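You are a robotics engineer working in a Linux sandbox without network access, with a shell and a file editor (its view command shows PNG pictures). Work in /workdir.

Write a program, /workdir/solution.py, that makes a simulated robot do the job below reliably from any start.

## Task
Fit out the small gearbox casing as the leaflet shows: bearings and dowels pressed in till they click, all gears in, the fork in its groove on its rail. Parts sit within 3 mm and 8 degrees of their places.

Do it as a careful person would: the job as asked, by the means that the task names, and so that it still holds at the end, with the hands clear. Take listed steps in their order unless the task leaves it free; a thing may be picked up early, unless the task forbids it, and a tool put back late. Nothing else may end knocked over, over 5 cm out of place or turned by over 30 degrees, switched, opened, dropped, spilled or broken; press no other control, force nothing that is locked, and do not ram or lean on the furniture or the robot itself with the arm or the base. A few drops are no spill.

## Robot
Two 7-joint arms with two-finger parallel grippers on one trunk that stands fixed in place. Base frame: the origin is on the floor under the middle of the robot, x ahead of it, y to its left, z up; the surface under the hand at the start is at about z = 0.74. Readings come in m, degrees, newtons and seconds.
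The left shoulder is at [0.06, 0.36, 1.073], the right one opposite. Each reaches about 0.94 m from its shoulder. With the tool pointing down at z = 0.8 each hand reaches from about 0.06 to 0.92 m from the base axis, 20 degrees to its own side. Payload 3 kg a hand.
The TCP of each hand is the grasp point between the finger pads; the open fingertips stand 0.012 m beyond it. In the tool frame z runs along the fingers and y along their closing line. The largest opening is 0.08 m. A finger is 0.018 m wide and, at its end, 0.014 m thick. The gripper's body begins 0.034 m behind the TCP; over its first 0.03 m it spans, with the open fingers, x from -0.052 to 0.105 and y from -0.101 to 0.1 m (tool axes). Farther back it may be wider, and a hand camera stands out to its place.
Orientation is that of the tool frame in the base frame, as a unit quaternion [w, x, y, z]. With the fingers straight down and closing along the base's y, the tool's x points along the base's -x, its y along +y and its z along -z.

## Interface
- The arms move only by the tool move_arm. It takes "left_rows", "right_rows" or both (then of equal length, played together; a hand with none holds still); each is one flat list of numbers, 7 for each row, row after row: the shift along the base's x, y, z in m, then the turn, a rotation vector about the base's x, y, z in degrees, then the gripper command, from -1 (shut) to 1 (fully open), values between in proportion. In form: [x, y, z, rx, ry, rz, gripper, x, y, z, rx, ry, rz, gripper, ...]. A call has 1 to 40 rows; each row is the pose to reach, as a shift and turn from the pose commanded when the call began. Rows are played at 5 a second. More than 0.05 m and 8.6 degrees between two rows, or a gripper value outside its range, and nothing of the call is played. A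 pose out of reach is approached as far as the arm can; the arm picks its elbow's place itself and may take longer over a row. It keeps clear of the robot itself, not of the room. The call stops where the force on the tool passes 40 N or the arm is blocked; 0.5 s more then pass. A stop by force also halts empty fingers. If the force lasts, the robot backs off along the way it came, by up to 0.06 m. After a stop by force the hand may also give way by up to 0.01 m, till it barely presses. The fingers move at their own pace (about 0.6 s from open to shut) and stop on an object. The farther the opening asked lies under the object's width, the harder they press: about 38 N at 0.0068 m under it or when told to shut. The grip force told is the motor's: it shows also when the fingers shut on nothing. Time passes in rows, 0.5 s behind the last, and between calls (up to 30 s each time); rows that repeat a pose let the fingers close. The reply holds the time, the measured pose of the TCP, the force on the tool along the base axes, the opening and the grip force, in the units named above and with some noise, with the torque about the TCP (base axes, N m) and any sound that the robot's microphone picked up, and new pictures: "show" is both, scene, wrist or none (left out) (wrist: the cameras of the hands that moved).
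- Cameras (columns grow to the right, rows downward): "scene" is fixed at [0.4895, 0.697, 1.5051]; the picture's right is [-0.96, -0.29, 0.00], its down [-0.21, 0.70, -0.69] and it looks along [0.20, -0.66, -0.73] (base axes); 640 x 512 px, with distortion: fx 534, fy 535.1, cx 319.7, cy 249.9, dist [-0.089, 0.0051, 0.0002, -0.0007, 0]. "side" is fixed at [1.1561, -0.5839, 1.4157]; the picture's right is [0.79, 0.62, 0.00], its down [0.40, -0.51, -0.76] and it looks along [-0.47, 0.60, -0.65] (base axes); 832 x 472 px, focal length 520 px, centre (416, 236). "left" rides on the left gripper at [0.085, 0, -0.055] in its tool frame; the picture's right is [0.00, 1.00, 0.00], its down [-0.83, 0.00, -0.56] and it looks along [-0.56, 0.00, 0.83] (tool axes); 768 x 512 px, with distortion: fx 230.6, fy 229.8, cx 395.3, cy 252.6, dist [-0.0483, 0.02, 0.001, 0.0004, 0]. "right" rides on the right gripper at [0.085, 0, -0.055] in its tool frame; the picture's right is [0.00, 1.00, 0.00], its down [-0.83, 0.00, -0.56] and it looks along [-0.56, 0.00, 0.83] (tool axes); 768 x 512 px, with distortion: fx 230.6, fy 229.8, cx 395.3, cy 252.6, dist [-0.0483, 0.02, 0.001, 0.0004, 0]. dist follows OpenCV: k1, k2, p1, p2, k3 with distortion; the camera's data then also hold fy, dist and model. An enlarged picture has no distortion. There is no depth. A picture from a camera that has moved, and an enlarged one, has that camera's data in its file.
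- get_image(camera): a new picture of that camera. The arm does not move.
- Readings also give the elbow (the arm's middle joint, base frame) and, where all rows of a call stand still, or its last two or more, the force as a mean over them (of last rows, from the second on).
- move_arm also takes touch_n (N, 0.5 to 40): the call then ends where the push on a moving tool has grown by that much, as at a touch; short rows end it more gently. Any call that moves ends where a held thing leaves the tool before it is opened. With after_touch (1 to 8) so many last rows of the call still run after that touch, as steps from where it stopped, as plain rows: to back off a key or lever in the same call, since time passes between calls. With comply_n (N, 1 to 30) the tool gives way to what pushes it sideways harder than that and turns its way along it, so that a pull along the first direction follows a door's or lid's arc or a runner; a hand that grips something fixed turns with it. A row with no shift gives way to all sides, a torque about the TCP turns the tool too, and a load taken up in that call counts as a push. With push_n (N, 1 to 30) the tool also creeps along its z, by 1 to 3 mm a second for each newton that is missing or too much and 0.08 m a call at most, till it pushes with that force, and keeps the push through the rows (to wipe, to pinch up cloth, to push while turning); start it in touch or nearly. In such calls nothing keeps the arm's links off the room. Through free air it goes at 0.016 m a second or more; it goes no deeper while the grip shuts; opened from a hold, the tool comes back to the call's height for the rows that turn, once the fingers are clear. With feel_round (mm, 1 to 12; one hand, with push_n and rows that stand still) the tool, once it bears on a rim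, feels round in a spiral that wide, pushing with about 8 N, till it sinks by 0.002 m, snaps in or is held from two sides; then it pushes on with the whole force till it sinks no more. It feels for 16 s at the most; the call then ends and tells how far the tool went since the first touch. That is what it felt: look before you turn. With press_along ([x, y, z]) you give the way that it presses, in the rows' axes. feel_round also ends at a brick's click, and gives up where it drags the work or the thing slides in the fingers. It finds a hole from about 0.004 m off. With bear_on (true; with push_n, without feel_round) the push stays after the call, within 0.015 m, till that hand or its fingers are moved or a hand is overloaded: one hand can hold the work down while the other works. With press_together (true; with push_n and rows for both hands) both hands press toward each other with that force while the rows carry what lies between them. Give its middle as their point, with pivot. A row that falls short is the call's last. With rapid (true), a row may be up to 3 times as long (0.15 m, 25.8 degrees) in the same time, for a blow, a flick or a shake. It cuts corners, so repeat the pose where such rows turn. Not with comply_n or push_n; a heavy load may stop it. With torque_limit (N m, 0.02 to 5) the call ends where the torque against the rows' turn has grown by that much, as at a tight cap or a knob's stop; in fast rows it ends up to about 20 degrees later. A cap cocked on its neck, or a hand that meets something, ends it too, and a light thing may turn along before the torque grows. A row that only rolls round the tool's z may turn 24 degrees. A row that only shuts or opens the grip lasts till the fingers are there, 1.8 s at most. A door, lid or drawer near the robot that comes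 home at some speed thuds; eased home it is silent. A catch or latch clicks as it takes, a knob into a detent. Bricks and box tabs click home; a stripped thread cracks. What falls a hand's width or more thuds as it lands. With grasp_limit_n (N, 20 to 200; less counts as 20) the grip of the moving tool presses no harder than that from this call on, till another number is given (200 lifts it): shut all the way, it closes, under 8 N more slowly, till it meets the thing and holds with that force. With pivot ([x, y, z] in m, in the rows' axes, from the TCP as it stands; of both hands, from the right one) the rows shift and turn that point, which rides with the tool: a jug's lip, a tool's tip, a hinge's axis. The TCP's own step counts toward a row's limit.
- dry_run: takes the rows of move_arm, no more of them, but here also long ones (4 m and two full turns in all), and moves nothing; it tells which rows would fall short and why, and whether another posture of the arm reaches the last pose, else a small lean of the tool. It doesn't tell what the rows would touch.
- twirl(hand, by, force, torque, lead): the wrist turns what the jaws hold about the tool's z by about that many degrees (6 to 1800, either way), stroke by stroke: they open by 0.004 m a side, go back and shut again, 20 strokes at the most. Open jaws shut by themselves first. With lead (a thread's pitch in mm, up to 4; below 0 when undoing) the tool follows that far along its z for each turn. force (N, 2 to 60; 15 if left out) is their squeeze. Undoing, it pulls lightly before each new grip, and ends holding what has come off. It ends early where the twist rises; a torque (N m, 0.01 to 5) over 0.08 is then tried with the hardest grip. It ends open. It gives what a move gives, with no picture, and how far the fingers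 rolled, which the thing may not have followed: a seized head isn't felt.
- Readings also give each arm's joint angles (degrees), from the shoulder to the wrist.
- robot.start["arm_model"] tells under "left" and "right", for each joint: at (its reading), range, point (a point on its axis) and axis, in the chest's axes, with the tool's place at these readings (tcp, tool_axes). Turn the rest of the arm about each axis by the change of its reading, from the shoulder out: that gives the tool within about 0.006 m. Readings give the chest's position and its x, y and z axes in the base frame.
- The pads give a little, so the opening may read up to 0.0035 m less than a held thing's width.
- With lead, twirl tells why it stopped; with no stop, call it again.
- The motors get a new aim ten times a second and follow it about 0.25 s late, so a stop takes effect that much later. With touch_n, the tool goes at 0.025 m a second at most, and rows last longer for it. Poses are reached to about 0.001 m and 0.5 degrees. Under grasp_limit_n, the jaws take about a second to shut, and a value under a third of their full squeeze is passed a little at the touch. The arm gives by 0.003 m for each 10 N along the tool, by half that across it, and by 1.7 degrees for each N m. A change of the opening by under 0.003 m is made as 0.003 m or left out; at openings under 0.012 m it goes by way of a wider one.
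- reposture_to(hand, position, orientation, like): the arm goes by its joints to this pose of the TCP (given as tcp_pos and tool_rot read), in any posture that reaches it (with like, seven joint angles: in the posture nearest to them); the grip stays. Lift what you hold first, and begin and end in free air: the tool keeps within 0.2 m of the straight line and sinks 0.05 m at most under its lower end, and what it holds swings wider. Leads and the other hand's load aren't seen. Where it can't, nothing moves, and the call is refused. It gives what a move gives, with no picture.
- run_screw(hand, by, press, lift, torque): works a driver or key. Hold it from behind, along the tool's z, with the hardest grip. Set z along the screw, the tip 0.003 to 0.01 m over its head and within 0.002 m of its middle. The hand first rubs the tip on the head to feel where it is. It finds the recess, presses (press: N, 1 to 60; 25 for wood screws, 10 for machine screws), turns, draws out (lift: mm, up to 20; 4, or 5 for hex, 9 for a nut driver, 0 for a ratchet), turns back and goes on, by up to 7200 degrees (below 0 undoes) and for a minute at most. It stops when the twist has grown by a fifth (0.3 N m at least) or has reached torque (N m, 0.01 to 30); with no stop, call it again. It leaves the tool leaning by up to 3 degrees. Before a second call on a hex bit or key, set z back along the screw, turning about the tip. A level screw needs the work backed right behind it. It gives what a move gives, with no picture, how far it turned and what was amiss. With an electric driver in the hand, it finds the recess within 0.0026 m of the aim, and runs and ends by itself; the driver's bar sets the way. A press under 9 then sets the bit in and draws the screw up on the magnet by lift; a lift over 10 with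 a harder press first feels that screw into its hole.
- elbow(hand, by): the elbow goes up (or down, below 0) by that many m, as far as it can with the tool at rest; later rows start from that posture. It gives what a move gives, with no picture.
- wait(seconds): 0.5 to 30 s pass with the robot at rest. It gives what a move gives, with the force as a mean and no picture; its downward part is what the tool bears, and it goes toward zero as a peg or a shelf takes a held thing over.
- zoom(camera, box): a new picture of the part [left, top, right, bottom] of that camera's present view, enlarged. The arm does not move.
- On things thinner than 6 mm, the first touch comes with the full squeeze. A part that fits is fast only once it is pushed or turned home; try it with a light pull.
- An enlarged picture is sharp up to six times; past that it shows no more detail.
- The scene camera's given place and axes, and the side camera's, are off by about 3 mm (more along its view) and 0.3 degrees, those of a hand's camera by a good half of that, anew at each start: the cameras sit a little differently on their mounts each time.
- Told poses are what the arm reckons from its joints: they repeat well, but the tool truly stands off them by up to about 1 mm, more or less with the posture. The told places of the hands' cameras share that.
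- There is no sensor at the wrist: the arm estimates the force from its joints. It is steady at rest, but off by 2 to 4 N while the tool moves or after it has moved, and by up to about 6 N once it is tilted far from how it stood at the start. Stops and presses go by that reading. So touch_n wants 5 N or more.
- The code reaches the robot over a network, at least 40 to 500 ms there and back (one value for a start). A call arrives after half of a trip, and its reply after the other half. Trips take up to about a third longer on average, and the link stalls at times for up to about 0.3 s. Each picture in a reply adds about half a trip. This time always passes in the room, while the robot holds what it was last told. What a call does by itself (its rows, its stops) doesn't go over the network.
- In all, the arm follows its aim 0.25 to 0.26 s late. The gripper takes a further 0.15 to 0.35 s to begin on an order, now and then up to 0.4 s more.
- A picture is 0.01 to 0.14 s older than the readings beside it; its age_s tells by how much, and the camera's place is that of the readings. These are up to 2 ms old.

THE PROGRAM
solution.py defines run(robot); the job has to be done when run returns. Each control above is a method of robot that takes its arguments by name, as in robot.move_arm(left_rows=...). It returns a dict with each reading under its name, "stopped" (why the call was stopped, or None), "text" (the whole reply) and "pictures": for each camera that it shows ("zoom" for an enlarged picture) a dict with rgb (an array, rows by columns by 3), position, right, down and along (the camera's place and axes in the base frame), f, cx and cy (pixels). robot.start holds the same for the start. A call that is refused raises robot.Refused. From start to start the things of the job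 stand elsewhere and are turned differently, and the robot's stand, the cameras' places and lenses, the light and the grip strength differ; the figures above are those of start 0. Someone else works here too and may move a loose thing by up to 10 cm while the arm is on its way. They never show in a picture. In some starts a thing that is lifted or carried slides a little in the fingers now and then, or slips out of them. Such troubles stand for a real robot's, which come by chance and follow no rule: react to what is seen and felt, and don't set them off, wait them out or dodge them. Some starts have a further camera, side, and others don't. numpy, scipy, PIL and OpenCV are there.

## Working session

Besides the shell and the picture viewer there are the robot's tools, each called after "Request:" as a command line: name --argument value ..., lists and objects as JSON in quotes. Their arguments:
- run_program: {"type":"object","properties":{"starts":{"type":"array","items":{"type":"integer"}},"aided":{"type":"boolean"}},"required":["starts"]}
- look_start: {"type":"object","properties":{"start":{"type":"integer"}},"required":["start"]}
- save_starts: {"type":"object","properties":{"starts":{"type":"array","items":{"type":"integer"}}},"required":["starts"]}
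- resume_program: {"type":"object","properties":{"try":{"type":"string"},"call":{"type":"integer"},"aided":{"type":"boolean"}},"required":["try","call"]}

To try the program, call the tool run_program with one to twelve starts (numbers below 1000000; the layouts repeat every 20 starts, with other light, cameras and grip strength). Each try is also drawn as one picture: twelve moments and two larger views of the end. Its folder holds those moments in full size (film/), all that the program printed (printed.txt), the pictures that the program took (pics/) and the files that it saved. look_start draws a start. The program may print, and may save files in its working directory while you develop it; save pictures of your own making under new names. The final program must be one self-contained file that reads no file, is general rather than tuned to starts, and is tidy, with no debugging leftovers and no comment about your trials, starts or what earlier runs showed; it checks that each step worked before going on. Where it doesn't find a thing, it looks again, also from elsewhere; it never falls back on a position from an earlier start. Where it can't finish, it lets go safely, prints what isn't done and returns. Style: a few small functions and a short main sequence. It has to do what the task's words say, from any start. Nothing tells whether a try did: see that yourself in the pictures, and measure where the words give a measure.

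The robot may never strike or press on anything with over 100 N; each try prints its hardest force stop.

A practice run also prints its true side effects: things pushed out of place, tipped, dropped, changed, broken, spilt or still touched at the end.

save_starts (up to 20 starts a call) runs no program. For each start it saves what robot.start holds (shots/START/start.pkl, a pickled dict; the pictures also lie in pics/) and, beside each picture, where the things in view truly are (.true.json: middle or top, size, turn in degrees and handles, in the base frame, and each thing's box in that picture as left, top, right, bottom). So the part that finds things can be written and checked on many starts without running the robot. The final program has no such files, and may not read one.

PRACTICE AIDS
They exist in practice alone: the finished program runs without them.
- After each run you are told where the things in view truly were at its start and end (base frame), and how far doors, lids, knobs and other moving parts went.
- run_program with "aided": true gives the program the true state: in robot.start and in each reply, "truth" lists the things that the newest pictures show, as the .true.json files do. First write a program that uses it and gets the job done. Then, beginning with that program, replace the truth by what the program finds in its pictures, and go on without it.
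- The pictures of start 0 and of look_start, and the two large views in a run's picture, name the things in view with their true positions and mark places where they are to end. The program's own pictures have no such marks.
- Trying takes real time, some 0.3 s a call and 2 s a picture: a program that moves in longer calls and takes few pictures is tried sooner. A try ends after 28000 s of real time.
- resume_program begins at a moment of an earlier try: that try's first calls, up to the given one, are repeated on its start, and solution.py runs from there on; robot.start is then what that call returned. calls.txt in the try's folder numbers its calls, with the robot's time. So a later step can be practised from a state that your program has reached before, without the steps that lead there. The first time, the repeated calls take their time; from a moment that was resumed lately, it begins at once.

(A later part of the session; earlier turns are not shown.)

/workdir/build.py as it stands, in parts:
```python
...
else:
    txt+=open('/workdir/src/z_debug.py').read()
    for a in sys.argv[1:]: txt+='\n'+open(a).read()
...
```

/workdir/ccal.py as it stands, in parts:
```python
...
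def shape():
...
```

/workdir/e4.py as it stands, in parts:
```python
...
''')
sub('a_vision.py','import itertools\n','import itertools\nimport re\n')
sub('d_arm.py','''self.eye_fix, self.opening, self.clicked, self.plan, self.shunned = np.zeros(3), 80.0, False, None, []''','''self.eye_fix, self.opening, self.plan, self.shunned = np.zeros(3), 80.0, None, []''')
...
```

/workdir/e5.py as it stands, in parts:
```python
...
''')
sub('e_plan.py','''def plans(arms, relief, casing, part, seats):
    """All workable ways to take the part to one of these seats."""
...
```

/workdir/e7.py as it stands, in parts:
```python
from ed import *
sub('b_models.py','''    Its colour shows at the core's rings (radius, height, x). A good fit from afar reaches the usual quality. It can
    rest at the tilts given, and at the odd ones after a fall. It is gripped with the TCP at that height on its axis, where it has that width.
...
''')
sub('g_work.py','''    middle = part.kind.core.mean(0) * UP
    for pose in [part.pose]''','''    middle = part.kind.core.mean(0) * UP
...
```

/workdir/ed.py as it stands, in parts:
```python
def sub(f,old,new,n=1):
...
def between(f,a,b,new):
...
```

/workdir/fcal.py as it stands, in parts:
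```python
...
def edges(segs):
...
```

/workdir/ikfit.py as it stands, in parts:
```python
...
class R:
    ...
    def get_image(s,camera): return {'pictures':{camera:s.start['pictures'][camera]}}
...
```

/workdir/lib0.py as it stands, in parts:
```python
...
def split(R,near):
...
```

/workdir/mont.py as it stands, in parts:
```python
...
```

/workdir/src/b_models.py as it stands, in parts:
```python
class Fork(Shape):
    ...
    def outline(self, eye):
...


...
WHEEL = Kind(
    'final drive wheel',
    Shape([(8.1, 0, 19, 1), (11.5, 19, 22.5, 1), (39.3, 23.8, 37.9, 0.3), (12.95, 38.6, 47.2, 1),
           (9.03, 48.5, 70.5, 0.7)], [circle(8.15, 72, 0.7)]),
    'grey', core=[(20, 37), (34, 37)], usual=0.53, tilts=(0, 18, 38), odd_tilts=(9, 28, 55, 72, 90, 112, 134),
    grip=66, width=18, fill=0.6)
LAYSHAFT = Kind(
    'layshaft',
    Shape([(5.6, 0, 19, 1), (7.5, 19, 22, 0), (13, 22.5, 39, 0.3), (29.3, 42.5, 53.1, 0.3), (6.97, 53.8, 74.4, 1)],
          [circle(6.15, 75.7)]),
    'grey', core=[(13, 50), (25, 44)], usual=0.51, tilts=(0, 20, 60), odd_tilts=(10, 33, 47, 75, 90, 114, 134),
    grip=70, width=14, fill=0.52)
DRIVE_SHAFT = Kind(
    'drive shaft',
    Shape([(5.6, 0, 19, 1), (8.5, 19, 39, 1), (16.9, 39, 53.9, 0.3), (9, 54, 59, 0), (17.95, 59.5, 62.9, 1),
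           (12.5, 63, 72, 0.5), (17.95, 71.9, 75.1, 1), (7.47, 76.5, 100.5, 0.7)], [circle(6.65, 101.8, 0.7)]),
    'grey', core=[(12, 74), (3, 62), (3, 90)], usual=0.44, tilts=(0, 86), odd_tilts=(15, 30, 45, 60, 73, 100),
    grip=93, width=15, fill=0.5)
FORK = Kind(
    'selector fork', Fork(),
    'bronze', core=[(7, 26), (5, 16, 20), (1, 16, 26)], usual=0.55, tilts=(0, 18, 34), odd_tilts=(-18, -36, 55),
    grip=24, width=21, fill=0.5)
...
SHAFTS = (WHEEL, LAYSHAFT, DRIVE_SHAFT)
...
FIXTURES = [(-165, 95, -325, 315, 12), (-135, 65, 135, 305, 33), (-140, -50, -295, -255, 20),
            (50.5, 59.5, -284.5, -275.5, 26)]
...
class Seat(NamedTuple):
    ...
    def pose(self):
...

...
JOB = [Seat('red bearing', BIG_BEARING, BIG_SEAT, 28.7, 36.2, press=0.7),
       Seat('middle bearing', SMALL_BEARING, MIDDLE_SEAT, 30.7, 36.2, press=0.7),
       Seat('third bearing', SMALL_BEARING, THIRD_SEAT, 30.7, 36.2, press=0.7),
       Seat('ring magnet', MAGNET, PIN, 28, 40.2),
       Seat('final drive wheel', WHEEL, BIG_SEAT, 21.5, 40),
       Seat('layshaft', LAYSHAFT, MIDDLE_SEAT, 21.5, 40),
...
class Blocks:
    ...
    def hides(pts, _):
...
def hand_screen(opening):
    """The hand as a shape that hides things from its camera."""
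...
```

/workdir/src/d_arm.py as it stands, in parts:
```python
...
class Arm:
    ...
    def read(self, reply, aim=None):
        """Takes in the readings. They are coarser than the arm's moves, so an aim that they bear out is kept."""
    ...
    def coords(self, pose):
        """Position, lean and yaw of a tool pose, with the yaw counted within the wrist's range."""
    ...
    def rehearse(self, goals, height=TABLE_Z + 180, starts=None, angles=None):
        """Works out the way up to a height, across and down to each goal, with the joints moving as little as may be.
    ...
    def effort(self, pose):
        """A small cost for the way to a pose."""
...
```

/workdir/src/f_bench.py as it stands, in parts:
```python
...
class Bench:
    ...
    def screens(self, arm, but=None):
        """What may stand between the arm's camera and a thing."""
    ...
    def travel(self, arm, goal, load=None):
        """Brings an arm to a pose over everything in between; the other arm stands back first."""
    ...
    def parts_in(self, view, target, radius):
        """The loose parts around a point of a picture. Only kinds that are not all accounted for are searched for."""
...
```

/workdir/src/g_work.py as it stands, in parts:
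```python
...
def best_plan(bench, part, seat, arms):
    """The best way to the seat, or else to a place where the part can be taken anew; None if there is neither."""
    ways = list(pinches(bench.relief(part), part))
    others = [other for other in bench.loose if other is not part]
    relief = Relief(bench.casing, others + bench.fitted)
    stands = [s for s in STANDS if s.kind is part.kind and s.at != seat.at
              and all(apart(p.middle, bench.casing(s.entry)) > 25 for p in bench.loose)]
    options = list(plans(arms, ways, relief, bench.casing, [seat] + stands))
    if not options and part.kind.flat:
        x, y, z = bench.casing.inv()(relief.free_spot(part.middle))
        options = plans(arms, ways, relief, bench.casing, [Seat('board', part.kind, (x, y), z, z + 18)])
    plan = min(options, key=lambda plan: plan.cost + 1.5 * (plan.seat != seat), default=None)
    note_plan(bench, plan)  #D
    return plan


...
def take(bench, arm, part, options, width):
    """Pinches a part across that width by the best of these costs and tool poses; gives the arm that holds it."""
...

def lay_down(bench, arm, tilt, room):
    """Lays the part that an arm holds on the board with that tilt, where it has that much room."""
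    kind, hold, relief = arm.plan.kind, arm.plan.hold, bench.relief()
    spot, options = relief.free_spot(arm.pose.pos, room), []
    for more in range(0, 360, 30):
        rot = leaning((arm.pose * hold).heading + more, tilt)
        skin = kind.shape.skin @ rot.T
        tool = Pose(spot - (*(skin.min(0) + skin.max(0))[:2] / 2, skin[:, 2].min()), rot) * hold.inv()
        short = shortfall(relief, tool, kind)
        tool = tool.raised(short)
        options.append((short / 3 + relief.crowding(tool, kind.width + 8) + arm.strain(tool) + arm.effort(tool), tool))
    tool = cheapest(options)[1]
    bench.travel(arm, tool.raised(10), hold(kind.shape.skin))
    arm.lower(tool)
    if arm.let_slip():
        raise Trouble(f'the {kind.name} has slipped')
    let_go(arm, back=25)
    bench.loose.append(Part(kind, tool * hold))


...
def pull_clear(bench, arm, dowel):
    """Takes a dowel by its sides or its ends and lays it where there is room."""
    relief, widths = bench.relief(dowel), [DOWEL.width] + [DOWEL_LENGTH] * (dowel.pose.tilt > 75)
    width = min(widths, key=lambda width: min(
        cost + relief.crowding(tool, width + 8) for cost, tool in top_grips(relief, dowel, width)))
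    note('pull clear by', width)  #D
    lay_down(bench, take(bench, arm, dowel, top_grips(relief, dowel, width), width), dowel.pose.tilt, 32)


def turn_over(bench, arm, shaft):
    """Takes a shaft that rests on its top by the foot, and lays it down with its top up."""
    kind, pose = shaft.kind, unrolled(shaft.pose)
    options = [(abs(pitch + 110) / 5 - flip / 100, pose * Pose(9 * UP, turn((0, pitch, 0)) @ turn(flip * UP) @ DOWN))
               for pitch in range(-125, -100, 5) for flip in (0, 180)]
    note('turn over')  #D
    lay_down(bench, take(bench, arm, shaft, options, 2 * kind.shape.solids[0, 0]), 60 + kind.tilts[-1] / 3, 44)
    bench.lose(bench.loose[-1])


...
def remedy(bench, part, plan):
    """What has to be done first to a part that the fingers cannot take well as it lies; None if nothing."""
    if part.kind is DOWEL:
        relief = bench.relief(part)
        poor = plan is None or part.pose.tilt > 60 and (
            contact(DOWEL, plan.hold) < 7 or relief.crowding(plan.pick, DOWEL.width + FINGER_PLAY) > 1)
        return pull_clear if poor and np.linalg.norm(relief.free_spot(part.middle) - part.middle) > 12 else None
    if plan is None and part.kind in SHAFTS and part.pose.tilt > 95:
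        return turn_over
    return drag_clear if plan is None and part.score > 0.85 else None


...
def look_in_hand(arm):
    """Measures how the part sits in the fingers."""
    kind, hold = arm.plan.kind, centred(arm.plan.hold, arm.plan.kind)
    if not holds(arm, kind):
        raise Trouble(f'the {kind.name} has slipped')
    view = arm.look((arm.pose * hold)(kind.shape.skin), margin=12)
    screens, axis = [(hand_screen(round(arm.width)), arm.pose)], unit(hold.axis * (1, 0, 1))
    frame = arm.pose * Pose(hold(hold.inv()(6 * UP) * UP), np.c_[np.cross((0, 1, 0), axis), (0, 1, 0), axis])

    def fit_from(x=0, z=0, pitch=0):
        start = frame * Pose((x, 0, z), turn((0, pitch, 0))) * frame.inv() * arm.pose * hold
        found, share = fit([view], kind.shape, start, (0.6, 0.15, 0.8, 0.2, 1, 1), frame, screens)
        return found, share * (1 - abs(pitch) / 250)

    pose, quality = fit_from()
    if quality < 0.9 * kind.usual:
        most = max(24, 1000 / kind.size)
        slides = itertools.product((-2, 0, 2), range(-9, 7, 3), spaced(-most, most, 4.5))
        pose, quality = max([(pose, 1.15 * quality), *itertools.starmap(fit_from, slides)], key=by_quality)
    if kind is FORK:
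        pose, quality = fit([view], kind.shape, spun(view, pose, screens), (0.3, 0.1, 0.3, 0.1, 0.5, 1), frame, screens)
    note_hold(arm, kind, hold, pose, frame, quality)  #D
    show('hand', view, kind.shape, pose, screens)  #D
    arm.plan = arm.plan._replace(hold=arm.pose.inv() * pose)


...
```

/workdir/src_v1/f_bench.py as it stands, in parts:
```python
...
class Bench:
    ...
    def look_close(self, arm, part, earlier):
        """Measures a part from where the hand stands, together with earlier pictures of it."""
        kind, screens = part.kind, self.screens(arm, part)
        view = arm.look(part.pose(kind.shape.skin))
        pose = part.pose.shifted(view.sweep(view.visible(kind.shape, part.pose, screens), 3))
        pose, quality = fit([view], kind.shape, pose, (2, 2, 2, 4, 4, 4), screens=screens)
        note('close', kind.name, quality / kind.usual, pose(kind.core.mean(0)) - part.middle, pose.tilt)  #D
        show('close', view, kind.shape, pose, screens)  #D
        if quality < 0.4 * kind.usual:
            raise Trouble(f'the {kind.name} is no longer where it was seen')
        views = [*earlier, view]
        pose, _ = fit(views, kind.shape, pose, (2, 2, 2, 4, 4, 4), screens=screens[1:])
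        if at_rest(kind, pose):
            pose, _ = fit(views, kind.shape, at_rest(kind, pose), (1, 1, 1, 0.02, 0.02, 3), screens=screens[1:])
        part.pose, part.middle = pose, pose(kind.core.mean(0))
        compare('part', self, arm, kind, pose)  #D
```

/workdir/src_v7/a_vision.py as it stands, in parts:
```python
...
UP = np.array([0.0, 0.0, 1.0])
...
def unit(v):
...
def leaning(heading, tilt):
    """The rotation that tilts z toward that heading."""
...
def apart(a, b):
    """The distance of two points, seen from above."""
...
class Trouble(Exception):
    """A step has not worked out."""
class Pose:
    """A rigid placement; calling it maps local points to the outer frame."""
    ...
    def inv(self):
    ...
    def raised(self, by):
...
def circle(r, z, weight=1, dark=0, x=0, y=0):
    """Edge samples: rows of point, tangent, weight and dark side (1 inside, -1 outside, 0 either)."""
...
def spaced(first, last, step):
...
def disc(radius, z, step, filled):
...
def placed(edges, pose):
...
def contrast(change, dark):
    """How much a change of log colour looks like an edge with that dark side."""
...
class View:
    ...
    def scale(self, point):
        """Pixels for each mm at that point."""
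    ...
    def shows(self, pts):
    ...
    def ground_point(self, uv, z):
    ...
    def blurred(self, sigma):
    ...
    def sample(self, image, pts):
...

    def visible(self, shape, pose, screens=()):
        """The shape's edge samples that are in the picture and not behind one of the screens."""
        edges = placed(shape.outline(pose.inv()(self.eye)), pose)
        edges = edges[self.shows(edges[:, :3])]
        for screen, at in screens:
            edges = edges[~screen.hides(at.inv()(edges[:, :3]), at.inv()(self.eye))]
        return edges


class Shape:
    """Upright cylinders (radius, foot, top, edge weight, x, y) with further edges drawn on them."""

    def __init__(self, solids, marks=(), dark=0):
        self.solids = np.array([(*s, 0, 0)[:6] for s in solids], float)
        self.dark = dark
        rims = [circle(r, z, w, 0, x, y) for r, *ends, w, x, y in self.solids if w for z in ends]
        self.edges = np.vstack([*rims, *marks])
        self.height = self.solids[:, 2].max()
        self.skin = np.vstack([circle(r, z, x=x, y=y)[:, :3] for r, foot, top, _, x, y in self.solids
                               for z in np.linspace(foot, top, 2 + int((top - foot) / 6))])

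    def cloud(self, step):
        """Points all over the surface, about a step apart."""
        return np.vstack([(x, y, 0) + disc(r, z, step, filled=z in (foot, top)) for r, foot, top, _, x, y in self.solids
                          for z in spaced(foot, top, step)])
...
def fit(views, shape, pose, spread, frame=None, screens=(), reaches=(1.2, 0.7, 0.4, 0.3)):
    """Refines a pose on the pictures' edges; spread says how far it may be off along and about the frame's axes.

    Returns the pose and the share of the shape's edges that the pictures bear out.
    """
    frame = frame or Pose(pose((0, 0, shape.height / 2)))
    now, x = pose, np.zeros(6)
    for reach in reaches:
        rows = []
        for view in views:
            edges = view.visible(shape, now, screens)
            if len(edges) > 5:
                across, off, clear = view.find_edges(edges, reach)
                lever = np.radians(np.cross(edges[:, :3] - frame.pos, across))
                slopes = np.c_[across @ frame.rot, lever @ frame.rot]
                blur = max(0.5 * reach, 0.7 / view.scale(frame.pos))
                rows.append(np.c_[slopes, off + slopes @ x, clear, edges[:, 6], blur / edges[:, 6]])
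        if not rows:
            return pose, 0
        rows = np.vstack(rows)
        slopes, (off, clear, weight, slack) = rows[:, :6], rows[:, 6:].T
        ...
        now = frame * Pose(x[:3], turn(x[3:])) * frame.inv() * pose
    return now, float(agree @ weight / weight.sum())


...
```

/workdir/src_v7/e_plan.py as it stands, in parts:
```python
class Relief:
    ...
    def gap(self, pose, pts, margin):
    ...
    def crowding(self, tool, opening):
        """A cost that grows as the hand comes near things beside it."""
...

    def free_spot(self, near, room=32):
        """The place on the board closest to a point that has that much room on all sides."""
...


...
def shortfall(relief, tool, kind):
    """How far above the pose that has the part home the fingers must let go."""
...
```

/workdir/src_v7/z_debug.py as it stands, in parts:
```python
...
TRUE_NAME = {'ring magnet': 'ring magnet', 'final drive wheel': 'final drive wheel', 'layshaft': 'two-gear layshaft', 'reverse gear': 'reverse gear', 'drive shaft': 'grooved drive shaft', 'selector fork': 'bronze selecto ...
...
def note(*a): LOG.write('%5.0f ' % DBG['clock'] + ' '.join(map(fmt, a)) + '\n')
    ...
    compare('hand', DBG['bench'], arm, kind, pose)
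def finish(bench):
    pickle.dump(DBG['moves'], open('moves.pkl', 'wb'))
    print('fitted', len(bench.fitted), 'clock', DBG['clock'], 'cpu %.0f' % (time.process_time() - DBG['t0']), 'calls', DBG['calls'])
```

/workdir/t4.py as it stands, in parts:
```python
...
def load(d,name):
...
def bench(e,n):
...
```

```bash
cd /workdir; cat > t11.py <<'E'
from t4 import *
K={S.TRUE_NAME[k.name]:k for k in SHAFTS}
FACES={WHEEL:[(17,35,38.5,1),(15,35,23.5,-1)],LAYSHAFT:[(10,25,54.5,1),(18,25,41.5,-1)],DRIVE_SHAFT:[(10.5,15,76,1)]}
def busy(v,k,pose,screens,sig=0.6):
    pts=np.vstack([circle(r,z+0.2*s)[:,:3] for r0,r1,z,s in FACES[k] for r in spaced(r0,r1,3)]); eye=pose.inv()(v.eye)
    pts=pose(pts[~k.shape.hides(pts,eye)]); pts=pts[v.shows(pts)]
    for sc,at in screens: pts=pts[~sc.hides(at.inv()(pts),at.inv()(v.eye))]
    if len(pts)<5: return 0,[0,0,0]
    b=v.blurred(sig*v.scale(pose.pos))
    g=np.hypot(*[contrast(v.sample(b,pts[None]+a)-v.sample(b,pts[None]-a),0)[0] for a in v.axes[:2]*0.8])
    return len(pts),[np.mean(g>t) for t in (0.08,0.12,0.2)]
if __name__=='__main__':
  out=[]
  for d in sorted(glob.glob('runs/02[4678]_*')):
    D=pickle.load(open(d+'/data.pkl','rb')); L=open(d+'/log.txt').read().split('\n'); seat=None; own={}
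    for l in L:
        if '=====' in l: seat=l.split('===== ')[1]
        if ' pic ' in l: own[l.split()[2]]=seat
    for name,e in D.items():
        k=[k for k in SHAFTS if k.name==own.get(name)]
        if not k or name.split('_')[1] not in('hand','check','close'): continue
        k=k[0]; v,e=load(d,name); pose=Pose(*e['pose']); c=pose([0,0,round(k.shape.height+.6)/2])
        T=[np.linalg.norm(np.array(t['centre'])*1000-c) for t in e['truth'] if t['name']==S.TRUE_NAME[k.name]]
        i=int(np.argmin([np.linalg.norm(t[0]-v.tool.pos) for t in e['tools']]))
        n,f=busy(v,k,pose,[(hand_screen(round(e['width'][i])),v.tool)])
        out.append((k.name,name.split('_')[1],d[5:],name,min(T) if T else 99,pose.tilt,n,*f))
  pickle.dump(out,open('t11.pkl','wb'))
  for k in SHAFTS:
    for tag in ('close','hand','check'):
        r=[o for o in out if o[0]==k.name and o[1]==tag]; good=np.array([o[6:] for o in r if o[4]<4.5 and o[6]>20])
        print(k.name,tag,len(good),'n',good[:,0].min(),np.median(good[:,0]),'med',np.median(good[:,1:],0).round(2),'max',good[:,1:].max(0).round(2))
        for o in r:
            if o[4]>=4.5 or o[8]>0.3: print('    ',o[2],o[3],'err %.1f tilt %.0f n %d'%o[4:7],np.round(o[7:],2))
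E
export OMP_NUM_THREADS=1 OPENBLAS_NUM_THREADS=1; time python t11.py
```

```text
final drive wheel close 47 n 342.0 364.0 med [0.15 0.06 0.01] max [0.33 0.21 0.08]
final drive wheel hand 96 n 227.0 277.0 med [0.27 0.12 0.02] max [0.4  0.27 0.14]
final drive wheel check 47 n 333.0 364.0 med [0.15 0.07 0.02] max [0.3  0.17 0.05]
layshaft close 57 n 184.0 258.0 med [0.21 0.08 0.02] max [0.71 0.56 0.34]
     024_start105 d048_close err 9.8 tilt 77 n 270 [0.21 0.13 0.1 ]
     024_start125 d047_close err 1.3 tilt 73 n 277 [0.71 0.56 0.34]
     026_start131 d066_close err 7.8 tilt 50 n 302 [0.25 0.16 0.08]
     027_start145 d045_close err 7.3 tilt 145 n 185 [0.28 0.2  0.1 ]
     027_start145 d060_close err 13.6 tilt 112 n 273 [0.71 0.6  0.4 ]
     027_start149 d048_close err 23.9 tilt 8 n 262 [0.47 0.4  0.3 ]
     028_start165 d050_close err 10.0 tilt 39 n 302 [0.74 0.63 0.46]
     028_start167 d050_close err 6.1 tilt 45 n 299 [0.22 0.15 0.09]
     028_start173 d044_close err 49.8 tilt 2 n 260 [0.27 0.2  0.13]
layshaft hand 93 n 113.0 138.0 med [0.64 0.36 0.08] max [0.99 0.96 0.82]
     024_start105 d052_hand err 1.6 tilt 0 n 188 [0.65 0.43 0.2 ]
     024_start105 d054_hand err 1.5 tilt 0 n 189 [0.68 0.42 0.2 ]
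     024_start109 d049_hand err 0.4 tilt 0 n 142 [0.68 0.46 0.09]
     024_start109 d051_hand err 0.6 tilt 0 n 142 [0.7  0.46 0.13]
     024_start112 d050_hand err 0.4 tilt 0 n 138 [0.8  0.54 0.17]
     024_start112 d052_hand err 0.9 tilt 0 n 138 [0.81 0.54 0.12]
     024_start114 d045_hand err 0.3 tilt 0 n 137 [0.6  0.37 0.08]
     024_start114 d047_hand err 1.3 tilt 0 n 137 [0.61 0.37 0.07]
     024_start116 d047_hand err 2.4 tilt 0 n 150 [0.56 0.31 0.05]
     024_start117 d045_hand err 1.6 tilt 0 n 136 [0.59 0.35 0.07]
     024_start117 d047_hand err 1.4 tilt 0 n 136 [0.62 0.35 0.08]
     024_start125 d048_hand err 2.1 tilt 0 n 192 [0.72 0.57 0.39]
     024_start125 d050_hand err 2.0 tilt 0 n 196 [0.8  0.64 0.43]
     024_start137 d045_hand err 1.9 tilt 1 n 133 [0.65 0.33 0.08]
     024_start137 d047_hand err 1.7 tilt 0 n 132 [0.66 0.4  0.08]
     026_start120 d045_hand err 0.8 tilt 1 n 136 [0.65 0.38 0.09]
     026_start120 d047_hand err 1.2 tilt 0 n 136 [0.65 0.38 0.09]
     026_start121 d045_hand err 0.8 tilt 0 n 138 [0.54 0.33 0.06]
     026_start121 d047_hand err 0.8 tilt 0 n 138 [0.56 0.35 0.07]
     026_start122 d045_hand err 0.9 tilt 1 n 137 [0.65 0.39 0.06]
     026_start122 d047_hand err 0.7 tilt 0 n 137 [0.66 0.41 0.06]
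     026_start123 d045_hand err 0.6 tilt 1 n 138 [0.56 0.33 0.06]
     026_start123 d047_hand err 1.0 tilt 0 n 138 [0.67 0.38 0.09]
     026_start126 d053_hand err 0.9 tilt 1 n 136 [0.63 0.38 0.08]
     026_start126 d055_hand err 1.1 tilt 0 n 136 [0.64 0.37 0.1 ]
     026_start127 d045_hand err 0.6 tilt 1 n 132 [0.74 0.45 0.14]
     026_start127 d047_hand err 0.4 tilt 0 n 133 [0.8  0.51 0.16]
     026_start130 d047_hand err 0.5 tilt 0 n 138 [0.83 0.58 0.16]
     026_start130 d049_hand err 1.2 tilt 0 n 138 [0.86 0.59 0.18]
     026_start131 d058_hand err 6.9 tilt 19 n 165 [0.24 0.12 0.07]
     026_start131 d059_hand err 6.3 tilt 0 n 165 [0.28 0.14 0.08]
     026_start131 d060_hand err 6.5 tilt 0 n 165 [0.3  0.15 0.1 ]
     026_start131 d061_hand err 7.2 tilt 0 n 158 [0.22 0.13 0.06]
     026_start131 d062_hand err 6.5 tilt 0 n 158 [0.22 0.13 0.07]
     026_start131 d063_hand err 8.3 tilt 0 n 159 [0.24 0.18 0.11]
     026_start131 d064_hand err 8.2 tilt 0 n 159 [0.28 0.18 0.12]
     026_start133 d045_hand err 0.5 tilt 0 n 134 [0.64 0.37 0.07]
     026_start133 d047_hand err 1.0 tilt 0 n 135 [0.61 0.38 0.08]
     026_start135 d049_hand err 0.6 tilt 1 n 138 [0.68 0.36 0.07]
     026_start135 d051_hand err 0.8 tilt 0 n 138 [0.65 0.4  0.09]
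     026_start138 d047_hand err 1.5 tilt 0 n 136 [0.62 0.34 0.07]
     027_start140 d049_hand err 0.5 tilt 1 n 135 [0.59 0.31 0.06]
     027_start140 d051_hand err 1.3 tilt 0 n 134 [0.63 0.36 0.07]
     027_start141 d048_hand err 1.2 tilt 0 n 135 [0.56 0.31 0.04]
     027_start144 d050_hand err 1.3 tilt 0 n 138 [0.51 0.32 0.04]
     027_start149 d061_hand err 2.1 tilt 0 n 282 [0.98 0.93 0.82]
     027_start149 d063_hand err 1.8 tilt 0 n 283 [0.99 0.96 0.82]
     027_start151 d051_hand err 1.6 tilt 1 n 136 [0.77 0.51 0.14]
     027_start151 d053_hand err 1.8 tilt 0 n 136 [0.79 0.49 0.13]
     027_start152 d052_hand err 1.5 tilt 1 n 138 [0.78 0.56 0.17]
     027_start152 d054_hand err 1.1 tilt 0 n 138 [0.79 0.57 0.18]
     027_start154 d045_hand err 1.4 tilt 1 n 133 [0.59 0.31 0.08]
     027_start154 d047_hand err 2.3 tilt 0 n 132 [0.64 0.39 0.08]
     027_start155 d052_hand err 0.4 tilt 1 n 136 [0.65 0.38 0.07]
     027_start155 d054_hand err 0.5 tilt 0 n 136 [0.71 0.43 0.09]
     027_start157 d045_hand err 1.7 tilt 1 n 138 [0.62 0.39 0.07]
     027_start157 d047_hand err 1.6 tilt 0 n 138 [0.63 0.33 0.07]
     028_start160 d048_hand err 1.3 tilt 1 n 136 [0.65 0.38 0.07]
     028_start160 d050_hand err 1.1 tilt 0 n 136 [0.65 0.36 0.08]
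     028_start161 d045_hand err 1.3 tilt 1 n 138 [0.68 0.41 0.09]
     028_start161 d047_hand err 1.0 tilt 0 n 138 [0.68 0.42 0.09]
     028_start162 d045_hand err 1.6 tilt 1 n 137 [0.66 0.43 0.05]
     028_start162 d047_hand err 0.9 tilt 0 n 137 [0.65 0.42 0.04]
     028_start163 d048_hand err 1.2 tilt 1 n 138 [0.64 0.33 0.07]
     028_start163 d050_hand err 1.2 tilt 0 n 138 [0.73 0.36 0.09]
     028_start165 d051_hand err 13.9 tilt 11 n 141 [0.87 0.79 0.64]
     028_start165 d053_hand err 13.2 tilt 0 n 140 [0.86 0.8  0.69]
     028_start165 d055_hand err 14.0 tilt 0 n 140 [0.81 0.79 0.66]
     028_start166 d053_hand err 1.0 tilt 0 n 142 [0.65 0.39 0.08]
     028_start166 d055_hand err 1.4 tilt 0 n 144 [0.61 0.4  0.08]
     028_start167 d053_hand err 2.4 tilt 1 n 121 [0.47 0.34 0.24]
     028_start167 d055_hand err 2.5 tilt 0 n 124 [0.5  0.34 0.25]
     028_start169 d049_hand err 0.7 tilt 1 n 136 [0.65 0.4  0.09]
     028_start169 d051_hand err 1.2 tilt 0 n 136 [0.65 0.38 0.09]
     028_start177 d045_hand err 0.4 tilt 1 n 136 [0.62 0.34 0.05]
     028_start177 d047_hand err 0.4 tilt 0 n 136 [0.64 0.35 0.07]
     028_start178 d047_hand err 0.7 tilt 0 n 139 [0.66 0.4  0.08]
     028_start178 d049_hand err 0.4 tilt 0 n 139 [0.65 0.4  0.09]
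     028_start179 d051_hand err 1.7 tilt 0 n 162 [0.51 0.3  0.07]
layshaft check 46 n 196.0 259.0 med [0.22 0.09 0.02] max [0.6  0.5  0.34]
     024_start125 d053_check err 1.6 tilt 0 n 260 [0.6  0.5  0.34]
     027_start149 d065_check err 1.6 tilt 1 n 256 [0.52 0.44 0.32]
     028_start165 d058_check err 16.5 tilt 1 n 209 [0.81 0.73 0.57]
drive shaft close 48 n 54.0 87.0 med [0.06 0.01 0.  ] max [0.98 0.96 0.91]
     024_start104 d061_close err 1.6 tilt 86 n 54 [0.98 0.96 0.91]
     027_start144 d061_close err 3.3 tilt 84 n 54 [0.83 0.63 0.39]
     027_start149 d107_close err 0.9 tilt 85 n 13 [1.   0.92 0.77]
drive shaft hand 92 n 40.0 51.0 med [0.4  0.21 0.06] max [0.83 0.64 0.37]
     024_start104 d062_hand err 2.0 tilt 1 n 47 [0.79 0.64 0.32]
     024_start104 d064_hand err 1.3 tilt 0 n 46 [0.83 0.59 0.37]
     024_start112 d064_hand err 1.2 tilt 1 n 53 [0.64 0.45 0.17]
     024_start112 d066_hand err 1.0 tilt 0 n 53 [0.64 0.34 0.09]
     024_start114 d059_hand err 1.9 tilt 0 n 41 [0.68 0.44 0.27]
     024_start114 d061_hand err 1.6 tilt 0 n 40 [0.68 0.42 0.28]
     024_start115 d063_hand err 2.4 tilt 0 n 48 [0.52 0.38 0.23]
     024_start115 d065_hand err 1.5 tilt 0 n 49 [0.49 0.31 0.2 ]
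     026_start131 d083_hand err 0.8 tilt 1 n 51 [0.57 0.37 0.16]
     026_start135 d063_hand err 0.7 tilt 0 n 51 [0.55 0.39 0.33]
     026_start135 d065_hand err 0.9 tilt 0 n 52 [0.54 0.44 0.35]
     027_start144 d062_hand err 1.7 tilt 0 n 12 [0.92 0.83 0.75]
     027_start144 d064_hand err 0.9 tilt 1 n 12 [0.92 0.83 0.67]
     027_start151 d065_hand err 1.3 tilt 1 n 53 [0.58 0.32 0.15]
     027_start152 d066_hand err 0.9 tilt 1 n 51 [0.61 0.37 0.18]
     027_start152 d068_hand err 0.8 tilt 0 n 51 [0.65 0.31 0.08]
     027_start154 d059_hand err 2.5 tilt 0 n 41 [0.61 0.46 0.32]
     027_start154 d061_hand err 2.0 tilt 0 n 41 [0.61 0.54 0.32]
     027_start155 d069_hand err 0.8 tilt 1 n 47 [0.49 0.36 0.28]
     027_start155 d071_hand err 1.1 tilt 0 n 47 [0.49 0.36 0.28]
     027_start156 d065_hand err 0.4 tilt 0 n 53 [0.72 0.36 0.06]
     027_start156 d067_hand err 1.1 tilt 0 n 53 [0.53 0.38 0.06]
     028_start173 d063_hand err 0.4 tilt 1 n 53 [0.55 0.32 0.11]
drive shaft check 47 n 87.0 87.0 med [0.09 0.02 0.  ] max [0.9  0.75 0.48]
     027_start144 d067_check err 1.1 tilt 1 n 87 [0.76 0.59 0.4 ]
     027_start149 d112_check err 1.0 tilt 1 n 87 [0.9  0.75 0.48]
real	0m23.395s
user	0m21.809s
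sys	0m0.909s
```

```bash
cd /workdir; python mont.py m1.png 3 0.7 runs/027_start149/d061_hand.jpg runs/027_start149/d065_check.jpg runs/027_start149/d112_check.jpg runs/024_start125/d047_close.jpg runs/024_start125/d053_check.jpg runs/027_start144/d067_check.jpg; ls runs/027_start149/pics | sed -n '1,3p;$p'; ls runs/027_start149/pics/*zoom.png | wc -l; python -c "
import pickle
D=pickle.load(open('runs/027_start149/data.pkl','rb')); print(max(e['z'] for e in D.values()))"
```

```text
000_left.json
000_left.png
000_right.json
583_zoom.png
154
154
```

View /workdir/m1.png

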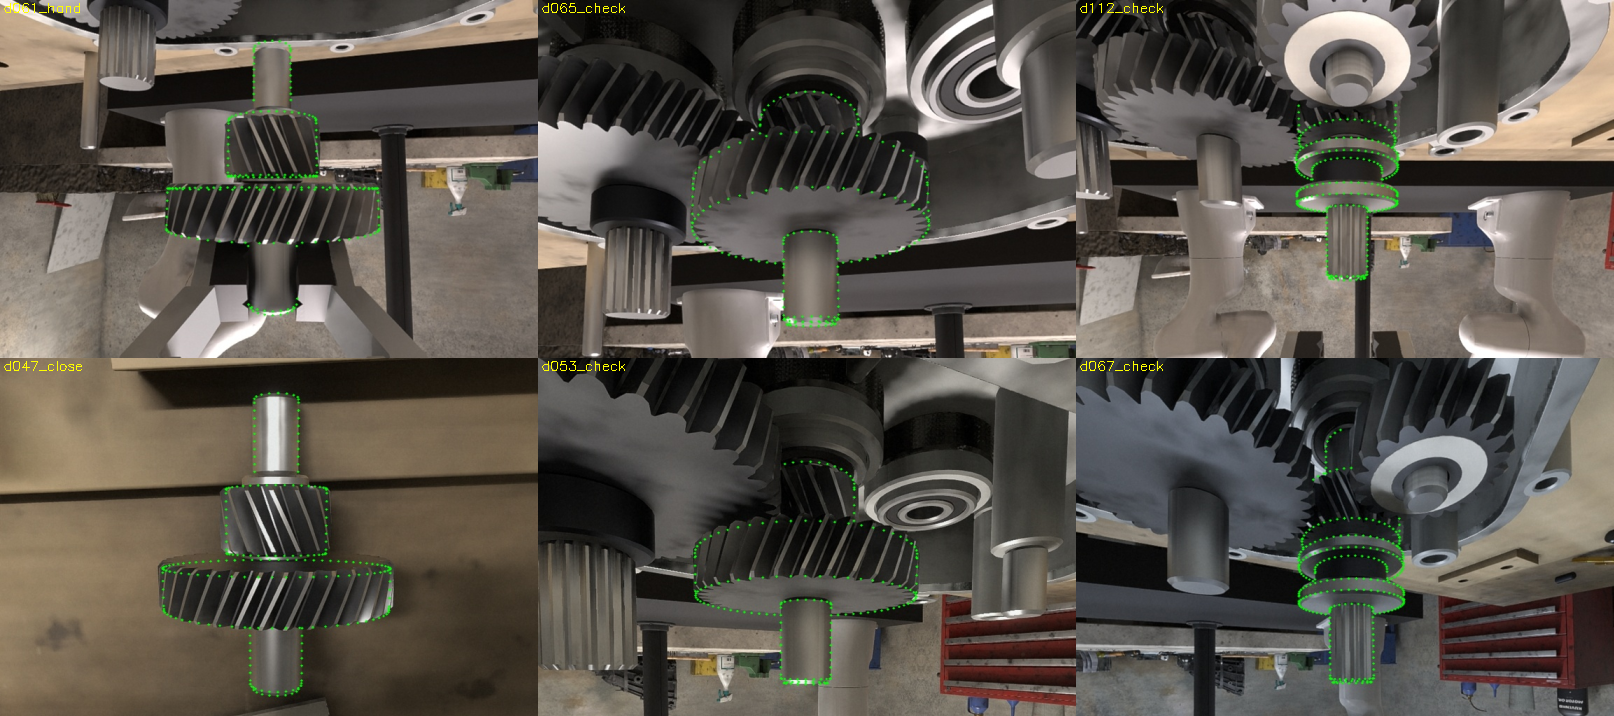

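```bash
cd /workdir; cat > e8.py <<'E'
from ed import *
between('a_vision.py','    def visible(self','\n\nclass Shape','''    def unscreened(self, samples, screens):
        """The samples that are in the picture and not behind one of the screens."""
        samples = samples[self.shows(samples[:, :3])]
        for screen, at in screens:
            samples = samples[~screen.hides(at.inv()(samples[:, :3]), at.inv()(self.eye))]
        return samples

    def visible(self, shape, pose, screens=()):
        return self.unscreened(placed(shape.outline(pose.inv()(self.eye)), pose), screens)

    def plainness(self, shape, pose, screens):
        """1 if the shape's bare faces look bare where they are seen squarely; down to 0 if they show edges."""
        eye = pose.inv()(self.eye)
        faces = shape.faces[np.abs(unit(eye - shape.faces)[:, 2]) > 0.55]
        pts = self.unscreened(pose(faces[~shape.hides(faces, eye)]), screens)[None]
        if pts.size < 90:
            return 1
        blurred = self.blurred(0.6 * self.scale(pose.pos))
        slopes = [contrast(self.sample(blurred, pts + a) - self.sample(blurred, pts - a), 0) for a in self.axes[:2]]
        return np.clip(2.2 - 4 * np.mean(np.hypot(*slopes) > 0.25), 0, 1)
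''')
sub('a_vision.py','''with further edges drawn on them."""

    def __init__(self, solids, marks=(), dark=0):
''','''with further edges drawn on them.

    Its bare faces are level rings (inner radius, outer radius, height).
    """

    def __init__(self, solids, marks=(), dark=0, faces=()):
''')
sub('a_vision.py','''        self.height = self.solids[:, 2].max()
''','''        self.faces = np.reshape([p[:3] for *radii, z in faces for r in spaced(*radii, 4) for p in circle(r, z)], (-1, 3))
        self.height = self.solids[:, 2].max()
''')
sub('a_vision.py','''    return now, float(agree @ weight / weight.sum())
''','''    return now, agree @ weight / weight.sum() * np.mean([view.plainness(shape, now, screens) for view in views])
''')
sub('b_models.py',"[circle(8.15, 72, 0.7)]),","[circle(8.15, 72, 0.7)], faces=[(18, 34, 38.6), (16, 34, 23.3)]),")
sub('b_models.py',"[circle(6.15, 75.7)]),","[circle(6.15, 75.7)], faces=[(11, 24, 54.6), (18, 24, 41.4)]),")
E
python e8.py; python build.py; grep -n '.\{121,\}' src/[a-h]_*.py | grep -v '#D$'
cat > t12.py <<'E'
from t4 import *
out=[]
for d in sorted(glob.glob('runs/02[4678]_*')):
    D=pickle.load(open(d+'/data.pkl','rb')); L=open(d+'/log.txt').read().split('\n'); seat=None; own={}
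    for l in L:
        if '=====' in l: seat=l.split('===== ')[1]
        if ' pic ' in l: own[l.split()[2]]=seat
    for name,e in D.items():
        k=[k for k in (WHEEL,LAYSHAFT) if k.name==own.get(name)]
        if not k or name.split('_')[1] not in('hand','check','close'): continue
        k=k[0]; v,e=load(d,name); pose=Pose(*e['pose']); c=pose([0,0,round(k.shape.height+.6)/2])
        T=[np.linalg.norm(np.array(t['centre'])*1000-c) for t in e['truth'] if t['name']==S.TRUE_NAME[k.name]]
        i=int(np.argmin([np.linalg.norm(t[0]-v.tool.pos) for t in e['tools']]))
        p=v.plainness(k.shape,pose,[(hand_screen(round(e['width'][i])),v.tool)])
        if p<1: print(d[5:],name,k.name,'err %.1f'%min(T+[99]),'plain %.2f'%p)
d='runs/028_start165'
v,e=load(d,'d049_seen'); b=bench(e,5); b.lost=LAYSHAFT; b.drops=[b.casing((-110,60,40))]; t=time.time()
print([(p.kind.name,'%.2f'%p.score,round(p.pose.tilt),b.casing.inv()(p.middle).round()) for p in b.parts_in(v,v.ground_point((384,256),760),140)],time.time()-t)
E
export OMP_NUM_THREADS=1 OPENBLAS_NUM_THREADS=1; time python t12.py
```

```text
1881 lines
src/a_vision.py:231:        self.faces = np.reshape([p[:3] for *radii, z in faces for r in spaced(*radii, 4) for p in circle(r, z)], (-1, 3))
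028_start165 d050_close layshaft err 10.0 plain 0.43
028_start165 d051_hand layshaft err 13.9 plain 0.00
028_start165 d053_hand layshaft err 13.2 plain 0.00
028_start165 d055_hand layshaft err 14.0 plain 0.00
028_start165 d058_check layshaft err 16.5 plain 0.00
028_start167 d053_hand layshaft err 2.4 plain 0.96
028_start167 d055_hand layshaft err 2.5 plain 0.92
[('reverse gear', '0.99', 1, array([-120.,  -23.,   25.])), ('layshaft', '0.80', 89, array([-126.,   86.,   37.])), ('selector rail', '0.83', 0, array([-95., 160., 101.])), ('layshaft', '0.68', 10, array([-20., 103.,  58.]))] 4.673134088516235
real	0m18.092s
user	0m17.358s
sys	0m0.724s
```

```bash
cd /workdir; cat > e9.py <<'E'
from ed import *
sub('a_vision.py','''        self.faces = np.reshape([p[:3] for *radii, z in faces for r in spaced(*radii, 4) for p in circle(r, z)], (-1, 3))
''','''        rings = [circle(r, z)[:, :3] for *radii, z in faces for r in spaced(*radii, 4)]
        self.faces = np.vstack([np.zeros((0, 3)), *rings])
''')
between('e_plan.py','    def free_spot(self','\n\nTIP_GAP','''    def free_spots(self, near, room=32):
        """Places all over the board that have that much room on all sides, those close to a point first."""
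        x0, x1, y0, y1, top = np.add(FIXTURES[0], 0.8 * room * np.array([1, -1, 1, -1, 0]))
        grid = np.array([(x, y, top) for x in spaced(x0, x1, 10) for y in spaced(y0, y1, 10)])
        spots, area = [], disc(room, 0.1, 6, filled=True)
        for spot in sorted(self.frame.inv()(grid), key=lambda spot: np.linalg.norm(spot - near)):
            if all(apart(spot, other) > 35 for other in spots) and self.gap(Pose(spot), area, 8) > 0:
                spots.append(spot)
        if not spots:
            raise Trouble('there is no free place on the board')
        return spots
''')
sub('g_work.py','relief.free_spot(part.middle))','relief.free_spots(part.middle)[0])')
sub('g_work.py','np.linalg.norm(relief.free_spot(part.middle) - part.middle) > 12','np.linalg.norm(relief.free_spots(part.middle)[0] - part.middle) > 12')
between('g_work.py','def lay_down','    bench.travel(arm, tool.raised(10), hold','''def lay_down(bench, arm, tilts, room):
    """Lays the part that an arm holds on the board where it has that much room, with the least tilt that suits."""
    kind, hold, relief = arm.plan.kind, arm.plan.hold, bench.relief()
    costs, tools = [], []
    for spot, more, tilt in itertools.product(relief.free_spots(arm.pose.pos, room), range(0, 360, 30), tilts):
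        rot = leaning((arm.pose * hold).heading + more, tilt)
        skin = kind.shape.skin @ rot.T
        tool = Pose(spot - (*(skin.min(0) + skin.max(0))[:2] / 2, skin[:, 2].min()), rot) * hold.inv()
        short = shortfall(relief, tool, kind)
        tools.append(tool.raised(short))
        costs.append(short / 3 + tilt / 10 + relief.crowding(tools[-1], kind.width + 8) + arm.effort(tool))
    tool = tools[np.argmin(costs + arm.rehearse(tools)[0])]
    note('lay', len(tools), arm.coords(tool), (tool * hold).tilt, shortfall(relief, tool, kind))  #D
''')
sub('g_work.py',"width), dowel.pose.tilt, 32)","width), [dowel.pose.tilt], 32)")
sub('g_work.py',"    lay_down(bench, take(bench, arm, shaft, options, 2 * kind.shape.solids[0, 0]), 60 + kind.tilts[-1] / 3, 44)\n",
"    arm = take(bench, arm, shaft, options, 2 * kind.shape.solids[0, 0])\n    lay_down(bench, arm, spaced(max(62, kind.tilts[-1]), 86, 6), 44)\n")
E
python e9.py; python build.py; grep -n 'free_spot' src/*.py; grep -n '.\{121,\}' src/[a-h]_*.py | grep -v '#D$'
python - <<'E'
import glob,collections,numpy as np
q=collections.defaultdict(list)
for d in sorted(glob.glob('runs/02[4678]_*')):
    seat=None
    L=open(d+'/log.txt').read().split('\n')
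    for i,l in enumerate(L):
        w=l.split()
        if '=====' in l: seat=l.split('===== ')[1]
        elif len(w)>2 and w[1] in('hold','check') and w[2]!='est': q[seat,w[1]].append((float(w[2]),d[5:],w[0]))
for k,v in q.items():
    v.sort(); print(k,len(v),'med %.2f'%v[len(v)//2][0],[(a,b[:3]+b[9:],c) for a,b,c in v[:4]])
E
```

```text
1887 lines
src/e_plan.py:58:    def free_spots(self, near, room=32):
src/g_work.py:16:        x, y, z = bench.casing.inv()(relief.free_spots(part.middle)[0])
src/g_work.py:61:    for spot, more, tilt in itertools.product(relief.free_spots(arm.pose.pos, room), range(0, 360, 30), tilts):
src/g_work.py:134:        return pull_clear if poor and np.linalg.norm(relief.free_spots(part.middle)[0] - part.middle) > 12 else None
('red bearing', 'hold') 96 med 1.02 [(0.92, '024109', '103'), (0.92, '024115', '109'), (0.92, '024117', '72'), (0.92, '026133', '88')]
('red bearing', 'check') 48 med 1.22 [(1.14, '027156', '152'), (1.15, '024117', '87'), (1.16, '026130', '99'), (1.16, '026139', '105')]
('middle bearing', 'hold') 96 med 1.03 [(0.92, '028160', '103'), (0.92, '028162', '115'), (0.93, '024115', '143'), (0.93, '026133', '131')]
('middle bearing', 'check') 48 med 1.25 [(1.16, '026130', '146'), (1.17, '024109', '150'), (1.19, '024104', '135'), (1.19, '028162', '124')]
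('third bearing', 'hold') 94 med 1.02 [(0.9, '024104', '158'), (0.9, '024117', '168'), (0.91, '024109', '174'), (0.91, '026133', '174')]
('third bearing', 'check') 47 med 1.27 [(1.19, '027140', '175'), (1.19, '028163', '192'), (1.2, '027148', '216'), (1.21, '028166', '241')]
('ring magnet', 'hold') 94 med 1.01 [(0.9, '026127', '178'), (0.9, '026139', '201'), (0.91, '024108', '251'), (0.91, '024116', '188')]
('ring magnet', 'check') 47 med 0.95 [(0.85, '027148', '257'), (0.86, '026130', '237'), (0.86, '027140', '210'), (0.86, '027156', '286')]
('final drive wheel', 'hold') 96 med 0.95 [(0.7, '026130', '261'), (0.76, '026127', '206'), (0.78, '027156', '312'), (0.8, '024115', '243')]
('final drive wheel', 'check') 47 med 0.95 [(0.82, '027156', '331'), (0.84, '026133', '277'), (0.86, '024114', '250'), (0.87, '028163', '259')]
('layshaft', 'hold') 103 med 0.94 [(0.78, '028165', '349'), (0.79, '028179', '267'), (0.82, '024115', '280'), (0.83, '024105', '363')]
('layshaft', 'check') 47 med 0.99 [(0.89, '026131', '610'), (0.89, '028165', '370'), (0.9, '024105', '372'), (0.9, '027145', '519')]
('reverse gear', 'hold') 94 med 0.85 [(0.61, '027148', '363'), (0.72, '026131', '625'), (0.73, '024112', '333'), (0.73, '026130', '358')]
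('reverse gear', 'check') 47 med 1.00 [(0.91, '024115', '332'), (0.91, '027155', '414'), (0.92, '026133', '357'), (0.92, '027149', '492')]
('drive shaft', 'hold') 96 med 0.97 [(0.78, '027144', '413'), (0.8, '028161', '310'), (0.83, '027144', '406'), (0.84, '027149', '880')]
('drive shaft', 'check') 47 med 1.15 [(0.99, '027149', '899'), (1.02, '027144', '440'), (1.03, '028161', '325'), (1.04, '027156', '451')]
('selector fork', 'hold') 113 med 0.79 [(0.34, '024105', '527'), (0.41, '024115', '437'), (0.44, '024105', '520'), (0.46, '024115', '433')]
('selector fork', 'check') 47 med 0.94 [(0.84, '026130', '467'), (0.84, '027148', '457'), (0.85, '024117', '433'), (0.85, '027140', '399')]
('selector rail', 'hold') 94 med 0.94 [(0.78, '028162', '386'), (0.8, '024109', '420'), (0.82, '026139', '401'), (0.84, '024115', '547')]
('selector rail', 'check') 47 med 1.18 [(1.0, '028162', '405'), (1.05, '026139', '419'), (1.07, '027148', '497'), (1.07, '027154', '398')]
('far dowel', 'hold') 189 med 1.15 [(0.74, '028161', '515'), (0.78, '027148', '585'), (0.85, '026133', '570'), (0.86, '026133', '563')]
('far dowel', 'check') 92 med 1.15 [(0.4, '026126', '633'), (0.42, '024105', '761'), (0.43, '024114', '540'), (0.5, '024105', '710')]
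('near dowel', 'hold') 93 med 1.22 [(0.99, '027154', '543'), (1.01, '028177', '576'), (1.03, '028169', '664'), (1.05, '028177', '580')]
('near dowel', 'check') 46 med 1.15 [(0.51, '028177', '553'), (0.63, '028177', '591'), (0.88, '024105', '836'), (0.95, '028163', '634')]
```

```bash
cd /workdir; cat > e10.py <<'E'
from ed import *
sub('g_work.py','''    arm.plan = arm.plan._replace(hold=arm.pose.inv() * pose)
''','''    if quality < 0.4 * kind.usual:
        raise Trouble(f'the {kind.name} is not seen in the fingers')
    arm.plan = arm.plan._replace(hold=arm.pose.inv() * pose)
''')
sub('z_debug.py','''def finish(bench):
''','''def verdict(bench):
    a = bench.arms[0]; T = []
    for cam in ('scene', 'left', 'right'): T += a.robot.get_image(camera=cam).get('truth', [])
    if not T: return
    for s in JOB:
        c = (bench.casing * s.pose)([20, 0, 14] if s.kind is FORK else [0, 0, round(s.kind.shape.height + 0.6) / 2]) - s.press * UP
        own = [(np.linalg.norm(np.array(t['centre']) * 1000 - c), t.get('tilt', 0)) for t in T if t['name'] == TRUE_NAME[s.kind.name]]
        e, tilt = min(own + [(999, 0)])
        if e > 3 or 5 < tilt < 175: print('WRONG', s.name, '%.1f' % e, tilt)
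def finish(bench):
    verdict(bench)
''')
E
python e10.py; python build.py
```

```text
1899 lines
```

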